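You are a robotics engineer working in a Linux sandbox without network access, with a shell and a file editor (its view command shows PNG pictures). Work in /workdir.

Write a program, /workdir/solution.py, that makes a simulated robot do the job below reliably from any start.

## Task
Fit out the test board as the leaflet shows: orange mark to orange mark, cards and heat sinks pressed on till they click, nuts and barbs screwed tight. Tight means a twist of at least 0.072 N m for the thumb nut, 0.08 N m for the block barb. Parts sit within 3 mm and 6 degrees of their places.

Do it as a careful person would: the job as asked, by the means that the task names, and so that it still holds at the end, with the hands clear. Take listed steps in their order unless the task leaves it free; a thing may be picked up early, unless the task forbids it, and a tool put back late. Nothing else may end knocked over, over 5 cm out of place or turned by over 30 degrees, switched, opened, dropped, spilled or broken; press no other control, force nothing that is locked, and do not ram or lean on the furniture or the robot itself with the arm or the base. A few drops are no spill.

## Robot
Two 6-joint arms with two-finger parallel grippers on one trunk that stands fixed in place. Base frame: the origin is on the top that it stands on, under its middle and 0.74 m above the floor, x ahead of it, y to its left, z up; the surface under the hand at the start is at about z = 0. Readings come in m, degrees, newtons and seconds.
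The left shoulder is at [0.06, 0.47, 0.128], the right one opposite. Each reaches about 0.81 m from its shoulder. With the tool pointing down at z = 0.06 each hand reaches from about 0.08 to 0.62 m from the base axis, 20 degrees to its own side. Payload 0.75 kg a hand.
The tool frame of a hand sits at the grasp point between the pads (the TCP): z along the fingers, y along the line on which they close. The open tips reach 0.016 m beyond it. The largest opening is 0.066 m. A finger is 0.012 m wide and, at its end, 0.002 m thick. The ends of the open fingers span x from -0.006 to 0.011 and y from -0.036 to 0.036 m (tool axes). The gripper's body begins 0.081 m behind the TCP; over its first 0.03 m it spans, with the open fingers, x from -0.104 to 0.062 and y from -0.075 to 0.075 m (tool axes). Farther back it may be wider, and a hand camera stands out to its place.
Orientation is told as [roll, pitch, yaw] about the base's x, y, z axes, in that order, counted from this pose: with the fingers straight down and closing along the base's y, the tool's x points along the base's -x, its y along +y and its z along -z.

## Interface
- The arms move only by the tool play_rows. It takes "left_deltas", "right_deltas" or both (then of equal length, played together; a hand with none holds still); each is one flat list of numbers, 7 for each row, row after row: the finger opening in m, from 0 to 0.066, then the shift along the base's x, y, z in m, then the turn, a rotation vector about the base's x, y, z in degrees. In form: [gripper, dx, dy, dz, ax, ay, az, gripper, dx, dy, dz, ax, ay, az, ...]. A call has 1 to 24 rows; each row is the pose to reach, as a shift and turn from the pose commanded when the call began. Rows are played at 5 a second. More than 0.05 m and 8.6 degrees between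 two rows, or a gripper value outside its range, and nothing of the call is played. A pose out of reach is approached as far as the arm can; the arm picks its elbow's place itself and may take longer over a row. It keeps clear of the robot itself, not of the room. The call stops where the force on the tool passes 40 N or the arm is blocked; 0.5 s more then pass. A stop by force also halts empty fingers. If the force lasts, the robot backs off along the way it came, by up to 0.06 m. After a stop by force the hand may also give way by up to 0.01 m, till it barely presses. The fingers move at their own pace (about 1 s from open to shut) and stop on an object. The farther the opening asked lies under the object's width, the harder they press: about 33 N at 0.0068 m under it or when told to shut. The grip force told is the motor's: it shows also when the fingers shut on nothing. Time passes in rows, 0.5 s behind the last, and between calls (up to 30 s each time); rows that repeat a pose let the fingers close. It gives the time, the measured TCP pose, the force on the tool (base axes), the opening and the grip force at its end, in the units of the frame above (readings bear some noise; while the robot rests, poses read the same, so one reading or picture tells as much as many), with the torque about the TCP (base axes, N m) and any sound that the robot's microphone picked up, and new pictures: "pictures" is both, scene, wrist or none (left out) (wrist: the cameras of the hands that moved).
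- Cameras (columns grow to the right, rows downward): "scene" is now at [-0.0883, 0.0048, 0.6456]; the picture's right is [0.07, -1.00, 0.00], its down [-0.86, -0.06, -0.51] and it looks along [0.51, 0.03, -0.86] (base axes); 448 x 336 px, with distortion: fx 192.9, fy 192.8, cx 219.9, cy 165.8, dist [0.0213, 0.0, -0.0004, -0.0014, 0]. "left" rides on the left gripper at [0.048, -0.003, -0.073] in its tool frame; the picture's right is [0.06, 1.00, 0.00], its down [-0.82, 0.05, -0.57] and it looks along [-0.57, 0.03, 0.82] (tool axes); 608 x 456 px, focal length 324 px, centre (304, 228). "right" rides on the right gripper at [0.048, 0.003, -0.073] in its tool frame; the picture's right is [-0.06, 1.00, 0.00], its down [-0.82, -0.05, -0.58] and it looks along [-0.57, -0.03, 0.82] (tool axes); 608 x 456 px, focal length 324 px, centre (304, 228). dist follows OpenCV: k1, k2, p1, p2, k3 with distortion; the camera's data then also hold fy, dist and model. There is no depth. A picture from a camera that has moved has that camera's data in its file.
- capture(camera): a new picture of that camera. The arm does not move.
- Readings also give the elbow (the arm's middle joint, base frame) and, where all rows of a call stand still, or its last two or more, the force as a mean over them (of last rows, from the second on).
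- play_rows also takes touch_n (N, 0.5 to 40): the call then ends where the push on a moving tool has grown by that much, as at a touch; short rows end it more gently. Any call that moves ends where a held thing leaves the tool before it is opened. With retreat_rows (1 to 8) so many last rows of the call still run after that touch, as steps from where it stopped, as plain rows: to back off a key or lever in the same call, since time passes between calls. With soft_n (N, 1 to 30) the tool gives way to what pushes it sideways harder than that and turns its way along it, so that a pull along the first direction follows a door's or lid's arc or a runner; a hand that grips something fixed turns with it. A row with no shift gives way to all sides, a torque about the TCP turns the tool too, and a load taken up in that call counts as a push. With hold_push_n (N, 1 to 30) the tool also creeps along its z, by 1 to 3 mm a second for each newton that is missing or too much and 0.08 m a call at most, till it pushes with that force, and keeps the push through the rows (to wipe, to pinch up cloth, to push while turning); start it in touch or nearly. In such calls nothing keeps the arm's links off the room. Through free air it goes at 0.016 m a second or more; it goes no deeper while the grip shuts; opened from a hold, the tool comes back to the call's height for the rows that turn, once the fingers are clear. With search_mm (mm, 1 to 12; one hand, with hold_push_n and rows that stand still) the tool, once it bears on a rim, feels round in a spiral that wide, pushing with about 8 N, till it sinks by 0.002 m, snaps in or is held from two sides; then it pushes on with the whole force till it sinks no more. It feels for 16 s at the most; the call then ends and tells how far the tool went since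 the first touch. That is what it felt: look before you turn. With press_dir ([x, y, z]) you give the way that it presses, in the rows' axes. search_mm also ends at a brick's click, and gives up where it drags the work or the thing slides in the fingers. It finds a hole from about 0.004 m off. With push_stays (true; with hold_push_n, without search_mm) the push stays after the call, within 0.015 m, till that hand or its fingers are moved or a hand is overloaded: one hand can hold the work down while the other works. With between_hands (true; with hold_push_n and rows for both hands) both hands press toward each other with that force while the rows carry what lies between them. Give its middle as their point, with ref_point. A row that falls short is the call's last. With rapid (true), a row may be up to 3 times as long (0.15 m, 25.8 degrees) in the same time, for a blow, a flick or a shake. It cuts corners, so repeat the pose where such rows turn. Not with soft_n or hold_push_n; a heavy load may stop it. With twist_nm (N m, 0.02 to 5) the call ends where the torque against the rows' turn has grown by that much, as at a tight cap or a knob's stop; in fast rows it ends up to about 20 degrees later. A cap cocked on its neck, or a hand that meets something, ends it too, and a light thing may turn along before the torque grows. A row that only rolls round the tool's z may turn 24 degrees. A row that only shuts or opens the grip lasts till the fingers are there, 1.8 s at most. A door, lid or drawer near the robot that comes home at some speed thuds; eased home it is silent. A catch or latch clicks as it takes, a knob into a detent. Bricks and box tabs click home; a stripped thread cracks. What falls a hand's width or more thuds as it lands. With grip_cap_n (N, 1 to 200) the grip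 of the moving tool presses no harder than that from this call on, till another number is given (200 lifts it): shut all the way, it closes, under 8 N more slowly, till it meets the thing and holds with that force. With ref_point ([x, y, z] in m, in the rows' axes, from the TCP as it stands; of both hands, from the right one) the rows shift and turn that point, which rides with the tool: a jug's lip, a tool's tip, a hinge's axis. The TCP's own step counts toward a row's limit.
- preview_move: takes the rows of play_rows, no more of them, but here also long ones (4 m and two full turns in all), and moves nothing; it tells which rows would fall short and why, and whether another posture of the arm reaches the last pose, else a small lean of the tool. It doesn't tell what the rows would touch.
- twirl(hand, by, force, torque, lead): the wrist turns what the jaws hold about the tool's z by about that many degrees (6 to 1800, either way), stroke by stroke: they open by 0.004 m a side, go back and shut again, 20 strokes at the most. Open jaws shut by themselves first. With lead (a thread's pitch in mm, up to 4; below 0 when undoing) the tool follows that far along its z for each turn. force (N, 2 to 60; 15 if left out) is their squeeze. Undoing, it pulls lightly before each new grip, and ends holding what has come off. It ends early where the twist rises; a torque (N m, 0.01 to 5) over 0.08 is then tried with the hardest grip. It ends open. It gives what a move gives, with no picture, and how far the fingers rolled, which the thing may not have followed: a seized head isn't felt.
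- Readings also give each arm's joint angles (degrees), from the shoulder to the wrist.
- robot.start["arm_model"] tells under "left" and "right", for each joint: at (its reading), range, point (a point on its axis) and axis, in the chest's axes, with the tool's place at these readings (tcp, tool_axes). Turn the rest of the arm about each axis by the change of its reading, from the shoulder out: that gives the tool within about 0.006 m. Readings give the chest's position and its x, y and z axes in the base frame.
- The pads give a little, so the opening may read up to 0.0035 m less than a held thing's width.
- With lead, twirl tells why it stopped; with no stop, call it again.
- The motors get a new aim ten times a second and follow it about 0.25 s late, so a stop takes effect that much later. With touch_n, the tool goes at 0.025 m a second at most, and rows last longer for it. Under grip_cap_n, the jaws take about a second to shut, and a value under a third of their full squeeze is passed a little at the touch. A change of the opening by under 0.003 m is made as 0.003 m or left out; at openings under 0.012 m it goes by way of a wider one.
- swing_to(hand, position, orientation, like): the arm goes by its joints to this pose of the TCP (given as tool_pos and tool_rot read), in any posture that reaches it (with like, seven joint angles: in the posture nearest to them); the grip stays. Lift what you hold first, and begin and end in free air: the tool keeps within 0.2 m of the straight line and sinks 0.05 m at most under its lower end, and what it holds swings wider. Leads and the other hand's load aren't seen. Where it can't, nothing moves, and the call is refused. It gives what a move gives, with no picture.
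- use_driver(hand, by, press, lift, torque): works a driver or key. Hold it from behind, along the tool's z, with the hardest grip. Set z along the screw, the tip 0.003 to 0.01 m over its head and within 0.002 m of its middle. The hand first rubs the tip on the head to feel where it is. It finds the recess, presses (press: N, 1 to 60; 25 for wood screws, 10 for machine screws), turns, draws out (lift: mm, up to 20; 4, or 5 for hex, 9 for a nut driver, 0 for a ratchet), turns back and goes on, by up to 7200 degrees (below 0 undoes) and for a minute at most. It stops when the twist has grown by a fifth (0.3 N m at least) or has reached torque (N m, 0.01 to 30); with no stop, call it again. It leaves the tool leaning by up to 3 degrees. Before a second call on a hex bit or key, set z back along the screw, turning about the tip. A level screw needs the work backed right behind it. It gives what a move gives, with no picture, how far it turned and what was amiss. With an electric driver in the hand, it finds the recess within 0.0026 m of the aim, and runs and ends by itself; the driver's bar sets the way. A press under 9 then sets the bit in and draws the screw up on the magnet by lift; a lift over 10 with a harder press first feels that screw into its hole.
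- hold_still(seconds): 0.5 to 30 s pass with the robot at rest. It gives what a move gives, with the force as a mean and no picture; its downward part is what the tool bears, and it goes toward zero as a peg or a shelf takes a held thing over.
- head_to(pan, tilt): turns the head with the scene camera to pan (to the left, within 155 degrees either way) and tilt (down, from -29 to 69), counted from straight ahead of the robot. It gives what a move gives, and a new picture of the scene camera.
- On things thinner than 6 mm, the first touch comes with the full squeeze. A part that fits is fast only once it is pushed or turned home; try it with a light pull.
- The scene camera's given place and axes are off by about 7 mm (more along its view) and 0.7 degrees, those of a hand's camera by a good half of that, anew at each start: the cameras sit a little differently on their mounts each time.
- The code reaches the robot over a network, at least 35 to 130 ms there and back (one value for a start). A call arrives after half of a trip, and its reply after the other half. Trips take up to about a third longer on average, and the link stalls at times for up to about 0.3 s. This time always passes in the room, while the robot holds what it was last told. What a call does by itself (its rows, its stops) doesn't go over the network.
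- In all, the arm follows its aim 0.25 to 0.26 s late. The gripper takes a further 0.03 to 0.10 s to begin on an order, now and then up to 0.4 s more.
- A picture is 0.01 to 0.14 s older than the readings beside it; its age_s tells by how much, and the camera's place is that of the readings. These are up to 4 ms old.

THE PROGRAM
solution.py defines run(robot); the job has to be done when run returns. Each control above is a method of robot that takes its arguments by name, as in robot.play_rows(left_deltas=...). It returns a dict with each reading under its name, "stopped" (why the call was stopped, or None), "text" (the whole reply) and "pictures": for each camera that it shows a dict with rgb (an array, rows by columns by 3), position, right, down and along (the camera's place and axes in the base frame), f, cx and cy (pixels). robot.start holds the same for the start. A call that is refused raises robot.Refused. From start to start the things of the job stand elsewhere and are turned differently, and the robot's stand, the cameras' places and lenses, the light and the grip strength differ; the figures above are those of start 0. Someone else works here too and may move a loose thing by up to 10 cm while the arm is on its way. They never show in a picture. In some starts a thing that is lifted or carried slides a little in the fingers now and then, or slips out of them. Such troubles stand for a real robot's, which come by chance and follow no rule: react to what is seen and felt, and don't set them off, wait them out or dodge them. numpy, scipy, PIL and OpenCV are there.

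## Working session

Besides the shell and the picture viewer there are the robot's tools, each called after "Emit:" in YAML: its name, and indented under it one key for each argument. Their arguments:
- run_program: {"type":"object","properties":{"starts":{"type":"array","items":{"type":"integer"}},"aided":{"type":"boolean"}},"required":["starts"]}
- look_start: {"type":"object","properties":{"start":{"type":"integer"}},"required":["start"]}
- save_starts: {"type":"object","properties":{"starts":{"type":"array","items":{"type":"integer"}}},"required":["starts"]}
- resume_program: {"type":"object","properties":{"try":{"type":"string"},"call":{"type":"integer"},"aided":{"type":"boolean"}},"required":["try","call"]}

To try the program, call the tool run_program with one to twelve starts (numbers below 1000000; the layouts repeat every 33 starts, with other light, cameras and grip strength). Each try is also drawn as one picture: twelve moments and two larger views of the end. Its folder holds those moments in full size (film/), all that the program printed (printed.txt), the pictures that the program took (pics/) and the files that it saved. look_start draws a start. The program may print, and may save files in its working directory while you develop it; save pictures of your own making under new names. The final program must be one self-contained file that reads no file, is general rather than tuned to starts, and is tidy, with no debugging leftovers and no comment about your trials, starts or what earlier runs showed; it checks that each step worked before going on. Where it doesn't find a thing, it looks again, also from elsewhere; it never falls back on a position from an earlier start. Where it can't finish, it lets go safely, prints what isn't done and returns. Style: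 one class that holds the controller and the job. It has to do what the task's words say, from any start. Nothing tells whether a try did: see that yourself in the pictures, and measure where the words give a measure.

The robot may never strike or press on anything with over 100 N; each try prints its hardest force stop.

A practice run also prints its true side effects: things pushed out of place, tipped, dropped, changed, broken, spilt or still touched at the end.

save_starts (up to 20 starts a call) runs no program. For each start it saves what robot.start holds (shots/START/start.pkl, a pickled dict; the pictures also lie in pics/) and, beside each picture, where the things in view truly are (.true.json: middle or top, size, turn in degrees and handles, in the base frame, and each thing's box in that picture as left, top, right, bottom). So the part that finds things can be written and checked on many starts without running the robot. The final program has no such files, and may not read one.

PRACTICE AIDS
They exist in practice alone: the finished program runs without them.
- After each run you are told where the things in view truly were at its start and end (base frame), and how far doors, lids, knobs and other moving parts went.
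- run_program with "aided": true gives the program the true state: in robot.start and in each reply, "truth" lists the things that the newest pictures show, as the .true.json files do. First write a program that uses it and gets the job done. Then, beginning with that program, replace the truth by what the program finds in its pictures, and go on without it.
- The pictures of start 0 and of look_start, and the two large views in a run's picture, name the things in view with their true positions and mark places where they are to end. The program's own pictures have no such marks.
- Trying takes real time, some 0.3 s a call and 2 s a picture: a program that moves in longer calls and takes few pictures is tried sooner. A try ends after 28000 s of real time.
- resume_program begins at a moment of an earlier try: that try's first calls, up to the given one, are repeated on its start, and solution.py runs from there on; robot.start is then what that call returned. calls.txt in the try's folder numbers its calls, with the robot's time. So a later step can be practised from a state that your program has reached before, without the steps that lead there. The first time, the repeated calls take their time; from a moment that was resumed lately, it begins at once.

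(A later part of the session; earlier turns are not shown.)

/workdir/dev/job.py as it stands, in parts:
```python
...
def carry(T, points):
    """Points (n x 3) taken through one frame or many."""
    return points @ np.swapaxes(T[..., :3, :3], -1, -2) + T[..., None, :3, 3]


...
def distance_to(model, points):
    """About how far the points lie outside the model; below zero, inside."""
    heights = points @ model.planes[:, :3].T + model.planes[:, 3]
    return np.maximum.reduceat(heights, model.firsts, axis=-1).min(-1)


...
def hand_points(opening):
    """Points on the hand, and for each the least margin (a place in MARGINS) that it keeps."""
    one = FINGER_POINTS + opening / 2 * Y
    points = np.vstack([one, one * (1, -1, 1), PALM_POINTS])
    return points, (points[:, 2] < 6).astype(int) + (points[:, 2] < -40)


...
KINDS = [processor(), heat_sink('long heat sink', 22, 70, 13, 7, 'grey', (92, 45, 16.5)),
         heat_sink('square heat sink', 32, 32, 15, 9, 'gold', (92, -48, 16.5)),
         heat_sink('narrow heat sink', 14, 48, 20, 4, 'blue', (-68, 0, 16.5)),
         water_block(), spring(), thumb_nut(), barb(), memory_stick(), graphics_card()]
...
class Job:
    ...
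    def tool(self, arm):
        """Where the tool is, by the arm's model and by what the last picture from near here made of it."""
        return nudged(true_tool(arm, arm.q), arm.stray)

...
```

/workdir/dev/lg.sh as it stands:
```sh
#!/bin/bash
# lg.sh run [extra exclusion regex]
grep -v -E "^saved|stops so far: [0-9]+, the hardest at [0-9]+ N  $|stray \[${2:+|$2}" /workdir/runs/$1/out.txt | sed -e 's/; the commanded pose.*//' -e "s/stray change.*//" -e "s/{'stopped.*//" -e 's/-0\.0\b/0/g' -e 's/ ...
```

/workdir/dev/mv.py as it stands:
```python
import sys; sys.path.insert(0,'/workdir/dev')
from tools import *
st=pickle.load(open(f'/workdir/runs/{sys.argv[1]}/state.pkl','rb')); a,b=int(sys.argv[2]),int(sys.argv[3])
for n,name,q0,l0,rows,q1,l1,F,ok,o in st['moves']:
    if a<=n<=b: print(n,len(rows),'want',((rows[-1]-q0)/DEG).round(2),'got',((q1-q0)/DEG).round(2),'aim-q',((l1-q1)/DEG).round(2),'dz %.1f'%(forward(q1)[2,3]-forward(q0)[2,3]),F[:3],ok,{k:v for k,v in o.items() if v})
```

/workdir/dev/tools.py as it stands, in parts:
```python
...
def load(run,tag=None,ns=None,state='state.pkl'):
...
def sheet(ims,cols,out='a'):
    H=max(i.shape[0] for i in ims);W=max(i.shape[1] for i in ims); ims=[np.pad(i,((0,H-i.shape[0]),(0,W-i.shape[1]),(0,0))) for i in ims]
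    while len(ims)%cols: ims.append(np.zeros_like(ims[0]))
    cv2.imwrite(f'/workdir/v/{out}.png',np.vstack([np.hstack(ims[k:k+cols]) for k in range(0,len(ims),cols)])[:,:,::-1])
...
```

```bash
cd /workdir/dev; cat > /tmp/s.py <<'E'
import pickle,numpy as np
s=pickle.load(open('/workdir/shots/0/start.pkl','rb'))
for side in('left','right'):
    m=s['arm_model'][side]
    print(side,m if not isinstance(m,dict) else {k:v for k,v in m.items() if k!='joints'})
    for j in m.get('joints',[]): print(j)
E
./py /tmp/s.py | cut -c1-400
```

```text
left {'at': [37.44, -4.94, 0.0, 82.36, -0.04, 103.45, 37.35], 'range': [[-175.0, 175.0], [-104.0, 70.0], [0.0, 0.0], [2.0, 178.0], [-175.0, 175.0], [-105.0, 126.0], [-175.0, 175.0]], 'point': [[0.06, 0.47, -0.048], [0.06, 0.47, 0.0], [0.06, 0.47, 0.0], [0.0866, 0.4496, 0.304], [0.2416, 0.331, 0.3476], [0.3191, 0.2716, 0.3694], [0.3178, 0.2726, 0.2647]], 'axis': [[0.0, 0.0, -1.0], [0.608, 0.794, 0.
right {'at': [55.24, 36.36, 0.0, 35.22, 0.22, 109.54, 54.94], 'range': [[-175.0, 175.0], [-104.0, 70.0], [0.0, 0.0], [2.0, 178.0], [-175.0, 175.0], [-105.0, 126.0], [-175.0, 175.0]], 'point': [[0.06, -0.47, -0.048], [0.06, -0.47, 0.0], [0.06, -0.47, 0.0], [0.1888, -0.2845, 0.2063], [0.297, -0.1286, 0.2695], [0.3511, -0.0507, 0.3011], [0.3496, -0.0521, 0.1964]], 'axis': [[0.0, 0.0, 1.0], [-0.8215, 
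```

```bash
cd /workdir; dev/lg.sh 028_start36 'spiral|press|stroke|regrip|other' | sed -n '/===== narrow/,$p' | cut -c1-210 | head -150
```

```text
===== narrow heat sink t 593.5
 348 examined 0.53 [0 0 -0.4 | 0 0 0] 22.23 left narrow heat sink at [-175.6 100.2 7. ] up [1. 0. 0.] true [-175. 100. 7.] yaw -176.0 tilt 90 1.02
 take narrow heat sink left IMPROVISED skew 0 span 22 lean 30 w 20 fits False
 351 stand-off [-0.6 0 -0.3 | 0.1 0.2 0] 0.51 
 353 arrived [0.2 -0.3 -0.1 | -0.1 0.1 0.3] 
 353 settled [0.2 -0.3 -0.1 | -0.1 0.1 0.3] 
 355 closed -1.20 32.70 
 357 grip [0 0 0.4 | -0.1 0.1 -0.1] 0.60 [0.2 0 0.4 | -0.1 0 -0.1] False 
 359 grip [-0.1 -0.1 0 | 0.5 -0.1 -0.2] 0.47 [0.1 -0.1 0.4 | 0.4 -0.1 -0.2] False 
 361 put [0.2 -0.2 -2.5 | 0.1 0.2 -0.3] 
 370 examined 0.52 [0 0 -0.1 | 0 0 0] 13.19 left narrow heat sink at [ -9.9 371.1 7. ] up [-1. -0. 0.] true [ -9. 371. 7.] yaw -56.0 tilt 90 1.04
 take narrow heat sink left IMPROVISED skew 1 span 22 lean 27 w 20 fits False
 373 stand-off [0 0.1 -0.1 | 0.1 0.5 0.1] 0.75 
 375 arrived [0.2 0.6 -0.4 | 0.3 0.2 0.1] 
 375 settled [0.2 0.6 -0.4 | 0.3 0.2 0.1] 
 377 closed -1.20 32.60 
 379 grip [1.1 -0.1 0.8 | 1.4 0.6 -0.5] 0.76 [1.4 -0.1 1.3 | 1.4 1.0 -0.5] False 
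 381 grip [-0.1 0 -0.1 | 0 -0.9 0.2] 0.75 [1.3 -0.1 1.2 | 1.3 0.1 -0.3] False 
 383 put [0.2 -0.9 -0.3 | -0.4 0.1 0.1] 
 392 examined 0.53 [0 0 0.4 | 0 0 0] 5.84 left narrow heat sink at [-169.6 108.6 7.1] up [ 1. -0. 0.] true [-170. 108. 7.] yaw 64.0 tilt 90 1.09
 take narrow heat sink left 41 lean 38 w 48 fits False
 395 stand-off [0 0 -0.5 | -0.4 -0.4 0] 0.48 
 397 arrived [-5.1 3.1 -1.7 | 1.0 0.3 -0.3] 
Setback: the fingers do not get around the narrow heat sink.
 405 examined 0.44 [0 0 -0.3 | 0 0 0] 6.24 left narrow heat sink at [-169.7 108.5 7. ] up [ 1. -0. 0.] true [-170. 108. 7.] yaw 64.0 tilt 90 0.96
 take narrow heat sink left 41 lean 38 w 48 fits False
 408 stand-off [0 0 -0.1 | -0.1 -0.4 0] 0.47 
 410 arrived [-4.6 4.0 -2.3 | 1.0 0.4 -0.2] 
Setback: the fingers do not get around the narrow heat sink.
 418 examined 0.58 [0 0 -0.1 | 0 0 0] 6.68 left narrow heat sink at [-169.5 108.3 7. ] up [ 1. -0. 0.] true [-170. 108. 7.] yaw 64.0 tilt 90 1.13
 take narrow heat sink left 41 lean 38 w 48 fits False
 421 stand-off [-0.4 0.3 0 | -0.3 -0.6 0] 0.48 
 423 arrived [-4.6 3.2 -3.3 | 0.9 0.5 -0.3] 
Setback: the fingers do not get around the narrow heat sink.
 431 examined 0.47 [0 0 0.4 | 0 0 0] 11.59 left narrow heat sink at [-169.7 108.4 7. ] up [ 1. -0. -0.] true [-170. 108. 7.] yaw 64.0 tilt 90 1.01
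 take narrow heat sink left 41 lean 38 w 48 fits False
 434 stand-off [-0.1 0.1 -0.5 | -0.3 -0.6 0] 0.47 
 436 arrived [-4.6 3.1 -2.5 | 0.8 0.4 -0.2] 
Setback: the fingers do not get around the narrow heat sink.
 444 examined 0.50 [0 0 0.3 | 0 0 0] 6.61 left narrow heat sink at [-169.6 108.4 7. ] up [ 1. -0. 0.] true [-170. 108. 7.] yaw 64.0 tilt 90 1.05
 take narrow heat sink left 41 lean 38 w 48 fits False
 447 stand-off [-0.4 0.1 -0.3 | -0.3 -0.6 0] 0.48 
 449 arrived [-4.8 3.5 -2.9 | 1.1 0.4 -0.2] 
Setback: the fingers do not get around the narrow heat sink.
 457 examined 0.43 [0 0 0 | 0 0 0] 7.47 left narrow heat sink at [-169.8 108.4 7. ] up [-1. 0. 0.] true [-170. 108. 7.] yaw 64.0 tilt 90 0.99
 take narrow heat sink left 34 lean 38 w 48 fits False
 460 stand-off [-0.3 0 -0.4 | -0.3 -0.5 0.1] 0.48 
 462 arrived [-5.6 2.8 -1.7 | 1.3 0.1 0] 
Setback: the fingers do not get around the narrow heat sink.
 470 examined 0.55 [0 0 -0.4 | 0 0 0] 7.48 left narrow heat sink at [-169.8 108.5 6.9] up [ 1. -0. -0.01] true [-170. 108. 7.] yaw 64.0 tilt 90 1.10
 take narrow heat sink left 41 lean 38 w 48 fits False
 473 stand-off [0.2 0 0 | -0.4 -0.9 0.1] 0.48 
 475 arrived [-4.9 3.6 -2.3 | 1.0 0.4 -0.2] 
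Setback: the fingers do not get around the narrow heat sink.
 483 examined 0.60 [0 0 -0.2 | 0 0 0] 7.31 left narrow heat sink at [-169.8 108.7 7. ] up [ 1. -0. -0.01] true [-170. 108. 7.] yaw 64.0 tilt 90 1.19
 take narrow heat sink left 41 lean 39 w 48 fits False
 486 stand-off [0 -0.2 -0.1 | -0.5 -0.9 0.1] 0.48 
 488 arrived [-5.8 3.3 -1.8 | 1.2 0.2 -0.2] 
Setback: the fingers do not get around the narrow heat sink.
 496 examined 0.47 [0 0 -0.3 | 0 0 0] 6.55 left narrow heat sink at [-170. 108.6 7. ] up [ 1. 0. -0.01] true [-170. 108. 7.] yaw 64.0 tilt 90 0.99
 take narrow heat sink left 41 lean 38 w 48 fits False
 499 stand-off [0.3 0.1 -0.1 | -0.3 -0.9 0] 0.48 
 501 arrived [-5.2 3.6 -1.6 | 1.1 0.5 -0.4] 
Setback: the fingers do not get around the narrow heat sink.
 509 examined 0.56 [0 0 -0.3 | 0 0 0] 8.37 left narrow heat sink at [-169.7 108.4 7. ] up [1. 0. 0.] true [-170. 108. 7.] yaw 64.0 tilt 90 1.10
 take narrow heat sink left IMPROVISED skew 0 span 50 lean 36 w 48 fits False
 512 stand-off [0 0.1 0 | -0.1 -0.5 0] 0.48 
 514 arrived [-3.7 2.6 -2.2 | 0.6 0.2 -0.2] 
 520 settled [-4.7 1.0 -1.7 | -0.6 0.7 0] 
 522 closed -1.20 33.10 
 524 grip [0.5 -0.1 0.7 | 0.6 7.1 0] 0.50 [3.5 -0.1 4.8 | 0.6 7.5 0] False 
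Setback: no clear way for the left arm.
 528 grip [-0.5 0.2 -0.2 | 0 -0.3 0.1] 0.51 [2.9 0.1 4.6 | 0.5 7.2 0] False 
 530 put [-3.0 -1.8 0.8 | -0.6 1.0 -0.6] 
 539 examined 0.65 [0 0 1.5 | 0 0 0] 1.15 left narrow heat sink at [-11.2 362.4 10.1] up [0. 0. 1.] true [-11. 362. 10.] yaw -57.0 tilt 0 1.20
 take narrow heat sink left 1 lean 0 w 14 fits True
 542 stand-off [0.2 -0.1 -1.0 | 0.1 -0.4 -0.3] 0.72 
 544 arrived [-0.5 0.2 0.3 | -0.1 -0.3 0.2] 
 544 settled [-0.5 0.2 0.3 | -0.1 -0.3 0.2] 
 546 closed -1.10 33.10 
 548 grip [-0.4 0 -0.4 | 0.4 0.6 0] 0.57 [-0.7 0 -0.7 | 0.4 0.8 0] False 
 554 grip [-0.2 0 0 | -0.4 -0.6 -0.2] 0.46 [-0.9 -0.1 -0.7 | 0 0.2 -0.2] True 
 557 grip [0 0 0.2 | 0.3 0 -0.1] 0.45 [-0.9 -0.1 -0.5 | 0.3 0.3 -0.2] True 
 558 aimed [-0.2 -0.9 10.1 | 0.2 0.1 -0.1] 
 559 dipped [-0.1 -0.1 5.6 | 0.7 0.1 0] [-1.4 6.5 7.1] 
 562 grip [0 0.1 0 | -0.3 -0.3 0] 0.44 [-0.9 -0.1 -0.5 | 0 -0.1 -0.2] True 
 562 lodged 2.43 
 570 play_rows heard: snap 
 581 verified [-0.2 -0.1 0.4 | 0 0.3 -0.4] 0.68 proud 0.44 narrow heat sink at [-68.2 -0.1 26.9] up [ 0. -0. 1.] true [-68. 0. 27.] yaw 90.0 tilt 0 
===== water block t 918.3
 585 examined 0.52 [0 0 0.5 | 0 0 0] 0.16 right water block at [ 226.8 -312.6 13.8] up [-0. -0. 1.] true [ 227. -312. 14.] yaw 85.0 tilt 0 0.99
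 take water block right 0 lean 0 w 52.2 fits True
 588 stand-off [0 0.3 0.6 | 0.2 0.1 0] 0.48 
 590 arrived [1.1 -0.3 -0.7 | 0.2 -0.2 0] 
 591 settled [0.3 0.3 0.3 | 0.4 0 -0.1] 
 593 closed 1.30 32.70 
 595 grip [-0.6 0.1 -0.3 | 0.3 -0.1 0.2] 0.40 [-0.3 0.1 -0.6 | 0.3 0.3 0.2] False 
 598 grip [-0.1 0 0.2 | 0.2 0 -0.1] 0.41 [-0.3 0.1 -0.4 | 0.5 0.3 0.1] False 
 600 grip [0 0 -0.1 | -0.1 -0.1 0.1] 0.45 [-0.3 0.1 -0.5 | 0.3 0.2 0.2] False 
 602 aimed [0.7 0.3 29.7 | 0.1 0.2 -0.1] 
 603 dipped [0.7 -0.1 22.2 | -0.3 0.4 -0.1] [-0.2 -0.3 -0.5] 
 604 lowered [0.4 0.1 0.4 | 0 0.3 -0.4] [ 0.2 -2. 6.8] 
 605 grip [0 0 0 | 0 -0.1 -0.1] 0.45 [-0.3 0.1 -0.5 | 0.3 0.1 0.1] False 
 605 lodged -0.00 
 615 verified [0.3 0.1 0.1 | -0.1 0.1 0] 0.47 proud 0.31 water block at [ 0.3 0.1 35.8] up [0. 0. 1.] true [ 0. 0. 36.] yaw -90.0 tilt 0 
===== mounting spring t 965.2
 search mounting spring [0. 0. 0.]
 631 doubtful False mounting spring at [ 57.9 -24.8 22.1] up [-0.1 0.35 0.93] true [ 86. -147. 6.] yaw 175.0 tilt 90 0.39 0.37 0.29
 638 doubtful False mounting spring at [-16.9 -55.4 19.5] up [0.99 0.1 0.08] true [ 86. -147. 6.] yaw 175.0 tilt 90 0.51 0.46 0.30
 643 doubtful False mounting spring at [37.6 68. 22.4] up [ 0.24 -0.12 0.96] 0.42 0.39 0.22
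 650 doubtful False mounting spring at [-11.1 -97.1 31.4] up [-0.04 0.16 0.99] true [ 86. -147. 6.] yaw 175.0 tilt 90 0.43 0.36 0.28
 655 doubtful False mounting spring at [-76. 116.1 26. ] up [-0.17 0.08 0.98] true [ 86. -147. 6.] yaw 175.0 tilt 90 0.44 0.47 0.29
 659 doubtful False mounting spring at [-46.2 72.3 34.5] up [-0.15 -0.07 0.99] true [ 86. -147. 6.] yaw 175.0 tilt 90 0.39 0.32 0.25
 663 doubtful False mounting spring at [121.5 29.2 22.8] up [0.23 0.08 0.97] true [ 86. -147. 6.] yaw 175.0 tilt 90 0.34 0.36 0.27
 670 doubtful False mounting spring at [-41.1 -25.8 22.2] up [0.27 0.14 0.95] true [ 86. -147. 6.] yaw 175.0 tilt 90 0.49 0.43 0.22
 675 doubtful False mounting spring at [-46.1 70.7 22.9] up [-0.05 -0.17 0.98] true [ 86. -147. 6.] yaw 175.0 tilt 90 0.46 0.39 0.24
 682 doubtful False mounting spring at [-88.4 -61.3 40.1] up [ 1. -0.07 -0.01] true [ 86. -147. 6.] yaw 175.0 tilt 90 0.38 0.46 0.24
 687 doubtful False mounting spring at [112.9 70.8 19.2] up [ 0.95 -0.24 -0.2 ] true [ 86. -147. 6.] yaw 175.0 tilt 90 0.44 0.33 0.33
 691 doubtful False mounting spring at [107.8 3.6 20.3] up [-0.97 0.22 -0.03] true [ 86. -147. 6.] yaw 175.0 tilt 90 0.38 0.44 0.34
 758 doubtful False mounting spring at [-141.6 -295.3 4.9] up [ 0.37 -0.14 0.92] true [-141. -306. 9.] yaw 175.0 tilt 0 0.48 0.47 0.24
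 762 doubtful False mounting spring at [150.7 131.4 8.2] up [ 1. -0.05 0.04] true [-230. -114. 9.] yaw -72.0 tilt 0 0.48 0.50 0.30
 769 doubtful False thumb nut at [ 81.3 -154.7 6.3] up [-0.11 0.1 0.99] true [-162. -92. 8.] yaw -62.0 tilt 0 0.52 0.59 0.31
 769 doubtful False thumb nut at [-350. -412. 10.2] up [-0.92 0.29 -0.25] true [-112. -361. 8.] yaw -36.0 tilt 0 0.04 0.04 0.04
 775 doubtful False block barb at [ -57. -310. 25.] up [-0.01 -0.01 1. ] true [-212. -151. 10.] yaw -163.0 tilt 90 0.40 0.36 0.55
 781 doubtful False block barb at [ -49.7 -208. 28.4] up [-0.33 -0.04 0.94] true [-212. -151. 10.] yaw -163.0 tilt 90 0.30 0.36 0.36
 787 doubtful False mounting spring at [ -79.6 -136.3 7.9] up [ 0.9 -0.31 0.32] true [-230. -114. 9.] yaw -72.0 tilt 0 0.50 0.47 0.26
 854 doubtful False mounting spring at [-74.7 121.1 21.5] up [0.99 0.04 0.14] true [-230. -114. 9.] yaw -72.0 tilt 0 0.50 0.46 0.28
 858 doubtful False mounting spring at [-83.4 300. 24.1] up [0.99 0.16 0.02] true [-230. -114. 9.] yaw -72.0 tilt 0 0.40 0.37 0.23
Traceback (most recent call last):
 File "/workdir/dev/x_base.py", line 87, in job
 try: s.add(kind)
 ~~~~~^^^^^^
 File "/workdir/dev/x_base.py", line 77, in add
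 def add(s,kind): s.t_add=s.t; print('=====',kind.name,'t',s.t); s.mark(); return super().add(kind)
 ~~~~~~~~~~~^^^^^^
 File "/workdir/dev/job.py", line 2449, in add
 self.goes_through(self.search, kind)
 ~~~~~~~~~~~~~~~~~^^^^^^^^^^^^^^^^^^^
 File "/workdir/dev/job.py", line 2429, in goes_through
 step(*arguments)
 ~~~~^^^^^^^^^^^^
 File "/workdir/dev/x_base.py", line 79, in search
 def search(s,kind): print(' search',kind.name,s.missed_at.round()); return super().search(kind)
 ~~~~~~~~~~~~~~^^^^^^
 File "/workdir/dev/job.py", line 1829, in search
 self.take_stock([], region, bare_board)
 ~~~~~~~~~~~~~~~^^^^^^^^^^^^^^^^^^^^^^^^
 File "/workdir/dev/job.py", line 1814, in take_stock
 real = self.examine(part, self.nearest_arms(place)) and self.is_new(part, [])
 ~~~~~~~~~~~~^^^^^^^^^^^^^^^^^^^^^^^^^^^^^^^^
```

```bash
cd /workdir/dev; ./py mv.py 028_start36 394 399; ./py mv.py 028_start36 513 520; cat hit.py; cat g5.py; for r in 35 41 46 62; do ./lg.sh 028_start$r | grep -B3 -A1 "do not get around" | cut -c1-200; done
```

```text
394 11 want [  1.94  42.   -41.83   8.22  43.14  -6.12] got [  1.99  41.83 -41.81   8.34  43.02  -6.17] aim-q [-0.07 -0.78 -0.38 -0.31  0.18  0.07] dz -41.9 [ 0.5  0.3 -1.5] True {}
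396 5 want [-1.7   0.78  4.73 -1.2  -5.33  0.99] got [-1.53  0.67  4.58 -1.11 -5.62  1.05] aim-q [-0.21 -0.78 -0.18 -0.29  0.38 -0.02] dz -24.8 [ 1.  -2.1 -0.2] True {}
397 4 want [-0.39  0.23  0.72 -0.25 -0.41  0.08] got [ 0.18  0.01  0.28 -0.19 -0.68  0.47] aim-q [-0.65 -0.65  0.15 -0.28  0.42 -0.38] dz -1.8 [ 3.8 -4.5 -0.2] True {}
398 2 want [0. 0. 0. 0. 0. 0.] got [ 0.02 -0.02  0.01  0.03  0.03  0.16] aim-q [-0.19 -0.81 -0.22 -0.26  0.17 -0.22] dz 0.1 [ 1.6 -1.   0.1] True {}
399 7 want [ 1.87 -0.75 -5.3   1.22  6.15 -1.07] got [ 1.69 -0.7  -5.01  1.15  6.03 -1.16] aim-q [ 0.   -0.91 -0.53 -0.17  0.31  0.03] dz 26.8 [ 0.4 -0.1 -0.6] True {}
513 5 want [-1.51  0.83  4.25 -0.97 -5.5   0.94] got [-1.48  0.89  3.88 -0.8  -5.26  0.77] aim-q [-0.15 -0.8   0.01 -0.25  0.02  0.16] dz -23.9 [ 1.7 -3.2  0.4] True {}
514 4 want [-0.24  0.08  0.92 -0.33 -0.94  0.29] got [ 0.14 -0.07  0.41 -0.22 -0.87  0.4 ] aim-q [-0.5  -0.6   0.23 -0.22  0.14 -0.08] dz -1.9 [ 2.9 -3.4  5. ] True {}
515 3 want [-0.41  0.56  0.    0.    0.6  -0.19] got [ 0.1   0.05 -0.02  0.06  0.39  0.46] aim-q [-0.71 -0.21 -0.16 -0.19  0.41 -0.64] dz 0.4 [ 3.1 -0.4  1. ] True {}
516 3 want [-0.54  0.52  0.    0.    0.22 -0.69] got [-0.04  0.02 -0.    0.19 -0.03 -0.21] aim-q [-0.81 -0.13 -0.18 -0.32  0.49 -0.58] dz -0.4 [3.3 1.2 3. ] True {}
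517 3 want [-0.62  0.44  0.    0.    0.19 -0.64] got [-0.05  0.07 -0.11  0.15  0.12 -0.08] aim-q [-0.97 -0.15 -0.08 -0.28  0.36 -0.75] dz -0.1 [ 2.4 -1.3  3. ] True {}
518 3 want [-0.66  0.42  0.    0.    0.16 -0.68] got [-0.1   0.1  -0.18  0.2   0.16 -0.71] aim-q [-1.05 -0.13 -0.   -0.33  0.31 -0.27] dz -0.1 [ 3.7 -2.   3.7] True {}
519 3 want [-0.66  0.41  0.    0.    0.19 -0.13] got [-0.02  0.08 -0.07  0.06  0.02 -0.18] aim-q [-1.24 -0.05 -0.12 -0.19  0.47 -0.24] dz -0.3 [ 4.7 -0.4  2.9] True {}
520 3 want [-0.67  0.38  0.    0.    0.24  0.  ] got [-0.05  0.08 -0.12  0.19  0.15 -0.17] aim-q [-1.33 -0.02 -0.07 -0.32  0.44 -0.11] dz -0.1 [ 5.3 -2.5  6. ] True {}
from tools import *
run,n=sys.argv[1],int(sys.argv[2]); j=revive(run,n); st=pickle.load(open(f'/workdir/runs/{run}/state.pkl','rb'))
for m in st['moves']:
    if m[0]<n: [a for a in j.arms if a.name==m[1]][0].q=m[5]
    if m[0]==n: mv=m
arm=[a for a in j.arms if a.name==mv[1]][0]; o=j.other(arm); H=j.heights()[0]
print('other tool',true_tool(o,o.q)[:3,3].round(),'leaflet',None if j.leaflet is None else j.leaflet[:3,3].round())
for k,q in enumerate(np.vstack([mv[2],mv[4][:9],mv[5]])):
    up,fo,T=true_links(arm,q); P=np.vstack([carry(T,hand_points(66)[0]),carry(fo,FORE_POINTS),carry(up,UPPER_POINTS)]); c=P[:,2]-height_at(H,P); i=c.argmin()
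    d=np.min([distance_to(m,carry(invert(B),P)) for m,B in j.bodies(o)],0)
    print(k,(q/DEG).round(),'tcp',T[:3,3].round(),'z',T[:3,2].round(1),'clear %.0f at'%c[i],P[i].round(),(invert(T)@np.r_[P[i],1])[:3].round(),'other %.0f'%d.min(),P[d.argmin()].round())
from tools import *
# raw crops around a world point in all pictures of a range: g5.py RUN a b x y z [half]
run,a,b=sys.argv[1],int(sys.argv[2]),int(sys.argv[3]); p=np.array(sys.argv[4:7],float); half=float(sys.argv[7]) if len(sys.argv)>7 else 30
V,st=load(run,ns=range(a,b+1)); ims=[]
for v in V:
    if unhidden(v,p[None],())[0] and length(v.pose[:3,3]-p)<480: ims.append(crop(v,[],p,half,200,0.8)); 
print(len(ims)); sheet(ims[:16],8)
 take processor left 10 lean 13 w 38.5 fits True
 102 stand-off [-0.1 0 0.4 | -0.6 -0.9 -0.1] 0.69 
 104 arrived [-1.3 0.4 -5.6 | 0.3 0.3 -0.1] 
Setback: the fingers do not get around the processor.
 112 examined 0.67 [0 0 0 | 0 0 0] 0.47 left processor at [ -29.6 -247.7 11.9] up [-0.16 -0.18 0.97] true [ -30. -248. 13.] yaw -5.0 tilt 13 1.19
--
 take narrow heat sink left IMPROVISED skew 0 span 22 lean 35 w 20 fits False
 332 stand-off [-0.4 0.2 -0.6 | 0.1 0.2 0] 0.61 
 334 arrived [-3.8 5.4 -4.8 | 1.3 1.2 -0.4] 
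Setback: the fingers do not get around the narrow heat sink.
 342 examined 0.68 [0 0 0.2 | 0 0 0] 12.89 left narrow heat sink at [-179.8 71.6 7. ] up [ 1. 0. -0.] true [-180. 72. 7.] yaw -39.0 tilt 90 1.21
 take narrow heat sink left IMPROVISED skew 1 span 50 lean 37 w 48 fits False
 324 stand-off [0 -0.3 -0.2 | 1.0 -0.4 0] 0.73 
 326 arrived [-6.4 2.8 -8.9 | 0.9 0.3 -1.7] 
Setback: the fingers do not get around the narrow heat sink.
 334 examined 0.63 [0 0 0.1 | 0 0 0] 13.79 left narrow heat sink at [-153.4 67. 7. ] up [1. 0. 0.] true [-153. 67. 7.] yaw -32.0 tilt 90 1.11
 take narrow heat sink left 38 lean 45 w 48 fits False
 285 stand-off [0.3 0.7 0.2 | 0.1 -1.1 -0.1] 0.32 
 287 arrived [-6.4 0 -7.1 | 0.6 1.1 -0.3] 
Setback: the fingers do not get around the narrow heat sink.
 295 examined 0.46 [0 0 0.6 | 0 0 0] 28.57 left narrow heat sink at [-46.9 376.9 7. ] up [ 1. 0. -0.] true [-47. 377. 7.] yaw -88.0 tilt 90 0.92
 take thumb nut left 61 lean 20 w 17.6 fits False
 744 stand-off [-0.1 0.3 0 | 1.3 0.2 0.7] 0.51 
 746 arrived [-0.3 1.3 -5.7 | 0.4 0.2 -0.1] 
Setback: the fingers do not get around the thumb nut.
 754 examined 0.60 [0 0 -0.4 | 0 0 0] 4.62 left thumb nut at [169.7 -88.3 8. ] up [-0. 0. 1.] true [169. -88. 8.] yaw 137.0 tilt 0 0.55 1.14 0.34
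```

```bash
cd /workdir/dev; for a in "36 397" "35 334" "41 326" "46 287" "62 746" "35 104"; do set -- $a; echo == $a; ./py hit.py 028_start$1 $2 | tail -n 2; ./py mv.py 028_start$1 $(($2-1)) $2; done 2>&1 | cut -c1-220
```

```text
== 36 397
4 [-68.  28. 103. -28.  81. -31.] tcp [-159.  103.   15.] z [-0.5  0.3 -0.8] clear 0 at [-182.   76.    1.] [ -2. -35.  16.] other 398 [-122.    0.   79.]
5 [-68.  27. 103. -28.  81. -30.] tcp [-154.  100.   17.] z [-0.5  0.3 -0.8] clear 2 at [-146.  135.    3.] [-2. 35. 16.] other 399 [-117.   -2.   83.]
396 5 want [-1.7   0.78  4.73 -1.2  -5.33  0.99] got [-1.53  0.67  4.58 -1.11 -5.62  1.05] aim-q [-0.21 -0.78 -0.18 -0.29  0.38 -0.02] dz -24.8 [ 1.  -2.1 -0.2] True {}
397 4 want [-0.39  0.23  0.72 -0.25 -0.41  0.08] got [ 0.18  0.01  0.28 -0.19 -0.68  0.47] aim-q [-0.65 -0.65  0.15 -0.28  0.42 -0.38] dz -1.8 [ 3.8 -4.5 -0.2] True {}
== 35 334
5 [-66.  23. 111. -14.  79. -21.] tcp [-173.   66.   15.] z [-0.4  0.4 -0.8] clear 0 at [-201.   44.    1.] [ -2. -35.  16.] other 462 [-163.  -41.   83.]
6 [-66.  22. 110. -14.  79. -22.] tcp [-169.   60.   20.] z [-0.4  0.3 -0.8] clear 5 at [-153.   92.    6.] [-2. 35. 16.] other 460 [-160.  -45.   91.]
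333 6 want [-1.17  0.73  5.77 -0.72 -5.87  0.44] got [-1.01  0.15  5.27 -0.46 -5.99  0.07] aim-q [-0.23 -0.43  0.31 -0.32  0.16  0.19] dz -23.7 [ 1.  -0.7  0.5] True {}
334 5 want [-0.3   0.72  1.12 -0.37 -0.63  0.45] got [-0.24 -0.2   0.56 -0.11 -1.03 -0.11] aim-q [-0.17  0.01  0.46 -0.38  0.46  0.45] dz -2.0 [0.6 0.5 9.8] True {}
== 41 326
6 [-64.   4. 141. -70.  34. -64.] tcp [-154.   68.   19.] z [-0.3 -0.5 -0.8] clear 4 at [-129.   42.    4.] [ -2. -35.  16.] other 484 [-141.   45.  111.]
7 [-64.   2. 141. -70.  34. -65.] tcp [-147.   66.   27.] z [-0.3 -0.5 -0.8] clear 1 at [-177.   80.   17.] [-3. 33. 10.] other 486 [-135.   44.  120.]
325 5 want [-3.79  5.98 -0.37 -8.5  -4.93  6.64] got [-3.39  5.04 -0.55 -8.73 -5.24  5.75] aim-q [-0.37  0.37 -0.1   0.02  0.43  0.84] dz -18.7 [ 0.   4.2 17. ] True {}
326 6 want [-0.88  1.75  0.06 -0.96 -0.2   1.85] got [-0.15  0.19 -0.17 -0.46 -0.29  0.2 ] aim-q [-0.78  1.08  0.   -0.66  0.27  1.7 ] dz -0.1 [ 0.1  9.4 25.8] True {}
== 46 287
5 [-11.  21. 119.  -8.  82.  -9.] tcp [-30. 378.  14.] z [-0.7 -0.  -0.7] clear 0 at [-41. 412.   1.] [-2. 35. 16.] other 768 [-178.  386.  375.]
6 [-10.  20. 118.  -8.  83.  -9.] tcp [-24. 378.  21.] z [-0.7 -0.  -0.7] clear 4 at [-13. 421.  20.] [-8. 43. -8.] other 767 [-182.  388.  377.]
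286 5 want [-0.41  0.34  5.62 -0.36 -6.01  0.54] got [-0.14 -0.14  4.8  -0.44 -5.39  0.82] aim-q [-0.29 -0.41  0.54  0.07 -0.37 -0.32] dz -18.2 [ 7.   1.2 13.2] True {}
287 5 want [-0.37  0.56  1.53  0.   -1.39 -0.23] got [ 0.1  -0.47  0.57 -0.17 -0.53  0.1 ] aim-q [-0.54  0.23  0.78  0.18 -0.71 -0.43] dz -0.0 [ 7.   0.7 20.6] True {}
== 62 746
5 [-59.  50.  52.  15.  67. -69.] tcp [168. -88.  23.] z [ 0.3  0.  -0.9] clear 5 at [ 169. -123.    6.] [  8. -35.  16.] other 387 [ 120. -168.  109.]
6 [-59.  50.  52.  15.  67. -69.] tcp [168. -89.  29.] z [ 0.3  0.  -0.9] clear 10 at [163. -55.  11.] [ 8. 35. 16.] other 387 [ 120. -169.  115.]
745 5 want [ 1.06  2.59  0.45  0.38 -3.07  0.05] got [ 1.05  2.15  0.68  0.5  -2.87 -0.04] aim-q [ 0.02 -1.02 -0.73 -0.02 -0.12  0.13] dz -24.2 [-3.1  4.  -1.6] True {}
746 5 want [ 0.13  0.82 -0.23 -0.1  -0.59  0.09] got [ 0.1   0.51 -0.73 -0.18 -0.17  0.12] aim-q [ 0.05 -1.06 -0.06  0.16 -0.38  0.02] dz -1.2 [-1.4  2.8 -0.3] True {}
== 35 104
5 [-72.  58.  34.   6.  75. -68.] tcp [ -29. -245.   28.] z [ 0.1 -0.2 -1. ] clear 1 at [ -31. -213.    6.] [ 8. 35. 16.] other 253 [ -70. -306.  107.]
6 [-72.  58.  34.   6.  75. -68.] tcp [ -28. -246.   34.] z [ 0.2 -0.2 -1. ] clear 6 at [ -29. -214.   11.] [ 8. 35. 16.] other 253 [ -69. -306.  113.]
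103 6 want [ 0.43  3.47 -0.26 -0.05 -3.01  0.21] got [ 0.59  3.36 -1.15 -0.17 -2.29  0.17] aim-q [-0.11 -1.28  0.6   0.15 -0.9   0.09] dz -28.1 [-3.6 11.2  0.6] True {}
104 5 want [-0.12  0.59  0.7   0.11 -1.01  0.04] got [-0.07  0.22  0.42  0.27 -0.76  0.04] aim-q [-0.03 -1.    0.08 -0.1  -0.53  0.07] dz -4.3 [-4.1 11.5 -0.5] True {}
```

```bash
cd /workdir/dev; cat > /tmp/s.py <<'E'
from tools import *
k=KINDS[3]
for i in (34,38,41):
    g=k.grasps[i]
    print(i,g.width,[round(float(distance_to(k.model,carry(g.tool,hand_points(g.width+o)[0])).min()),1) for o in (2,5,8,11)], g.tool[:3,3].round(1),g.tool[:3,2].round(2))
ims=[]
for run,ns in (('028_start46',[285]),('028_start36',[395]),('028_start41',[324]),('028_start35',[332])):
    V,st=load(run,ns=ns)
    ims+=[cv2.resize(v.rgb[60:400,100:520],None,fx=1.1,fy=1.1) for v in V]
sheet(ims,2)
E
./py /tmp/s.py
```

```text
34 48 [1.0, 2.5, 3.2, 3.2] [-7.9  0.  12.2] [ 0.79  0.   -0.62]
38 48 [1.0, 2.5, 3.3, 3.3] [-6.6  0.  13.1] [ 0.71  0.   -0.71]
41 48 [1.0, 2.5, 3.2, 3.2] [ 7.9  0.  12.2] [-0.79  0.   -0.62]
```

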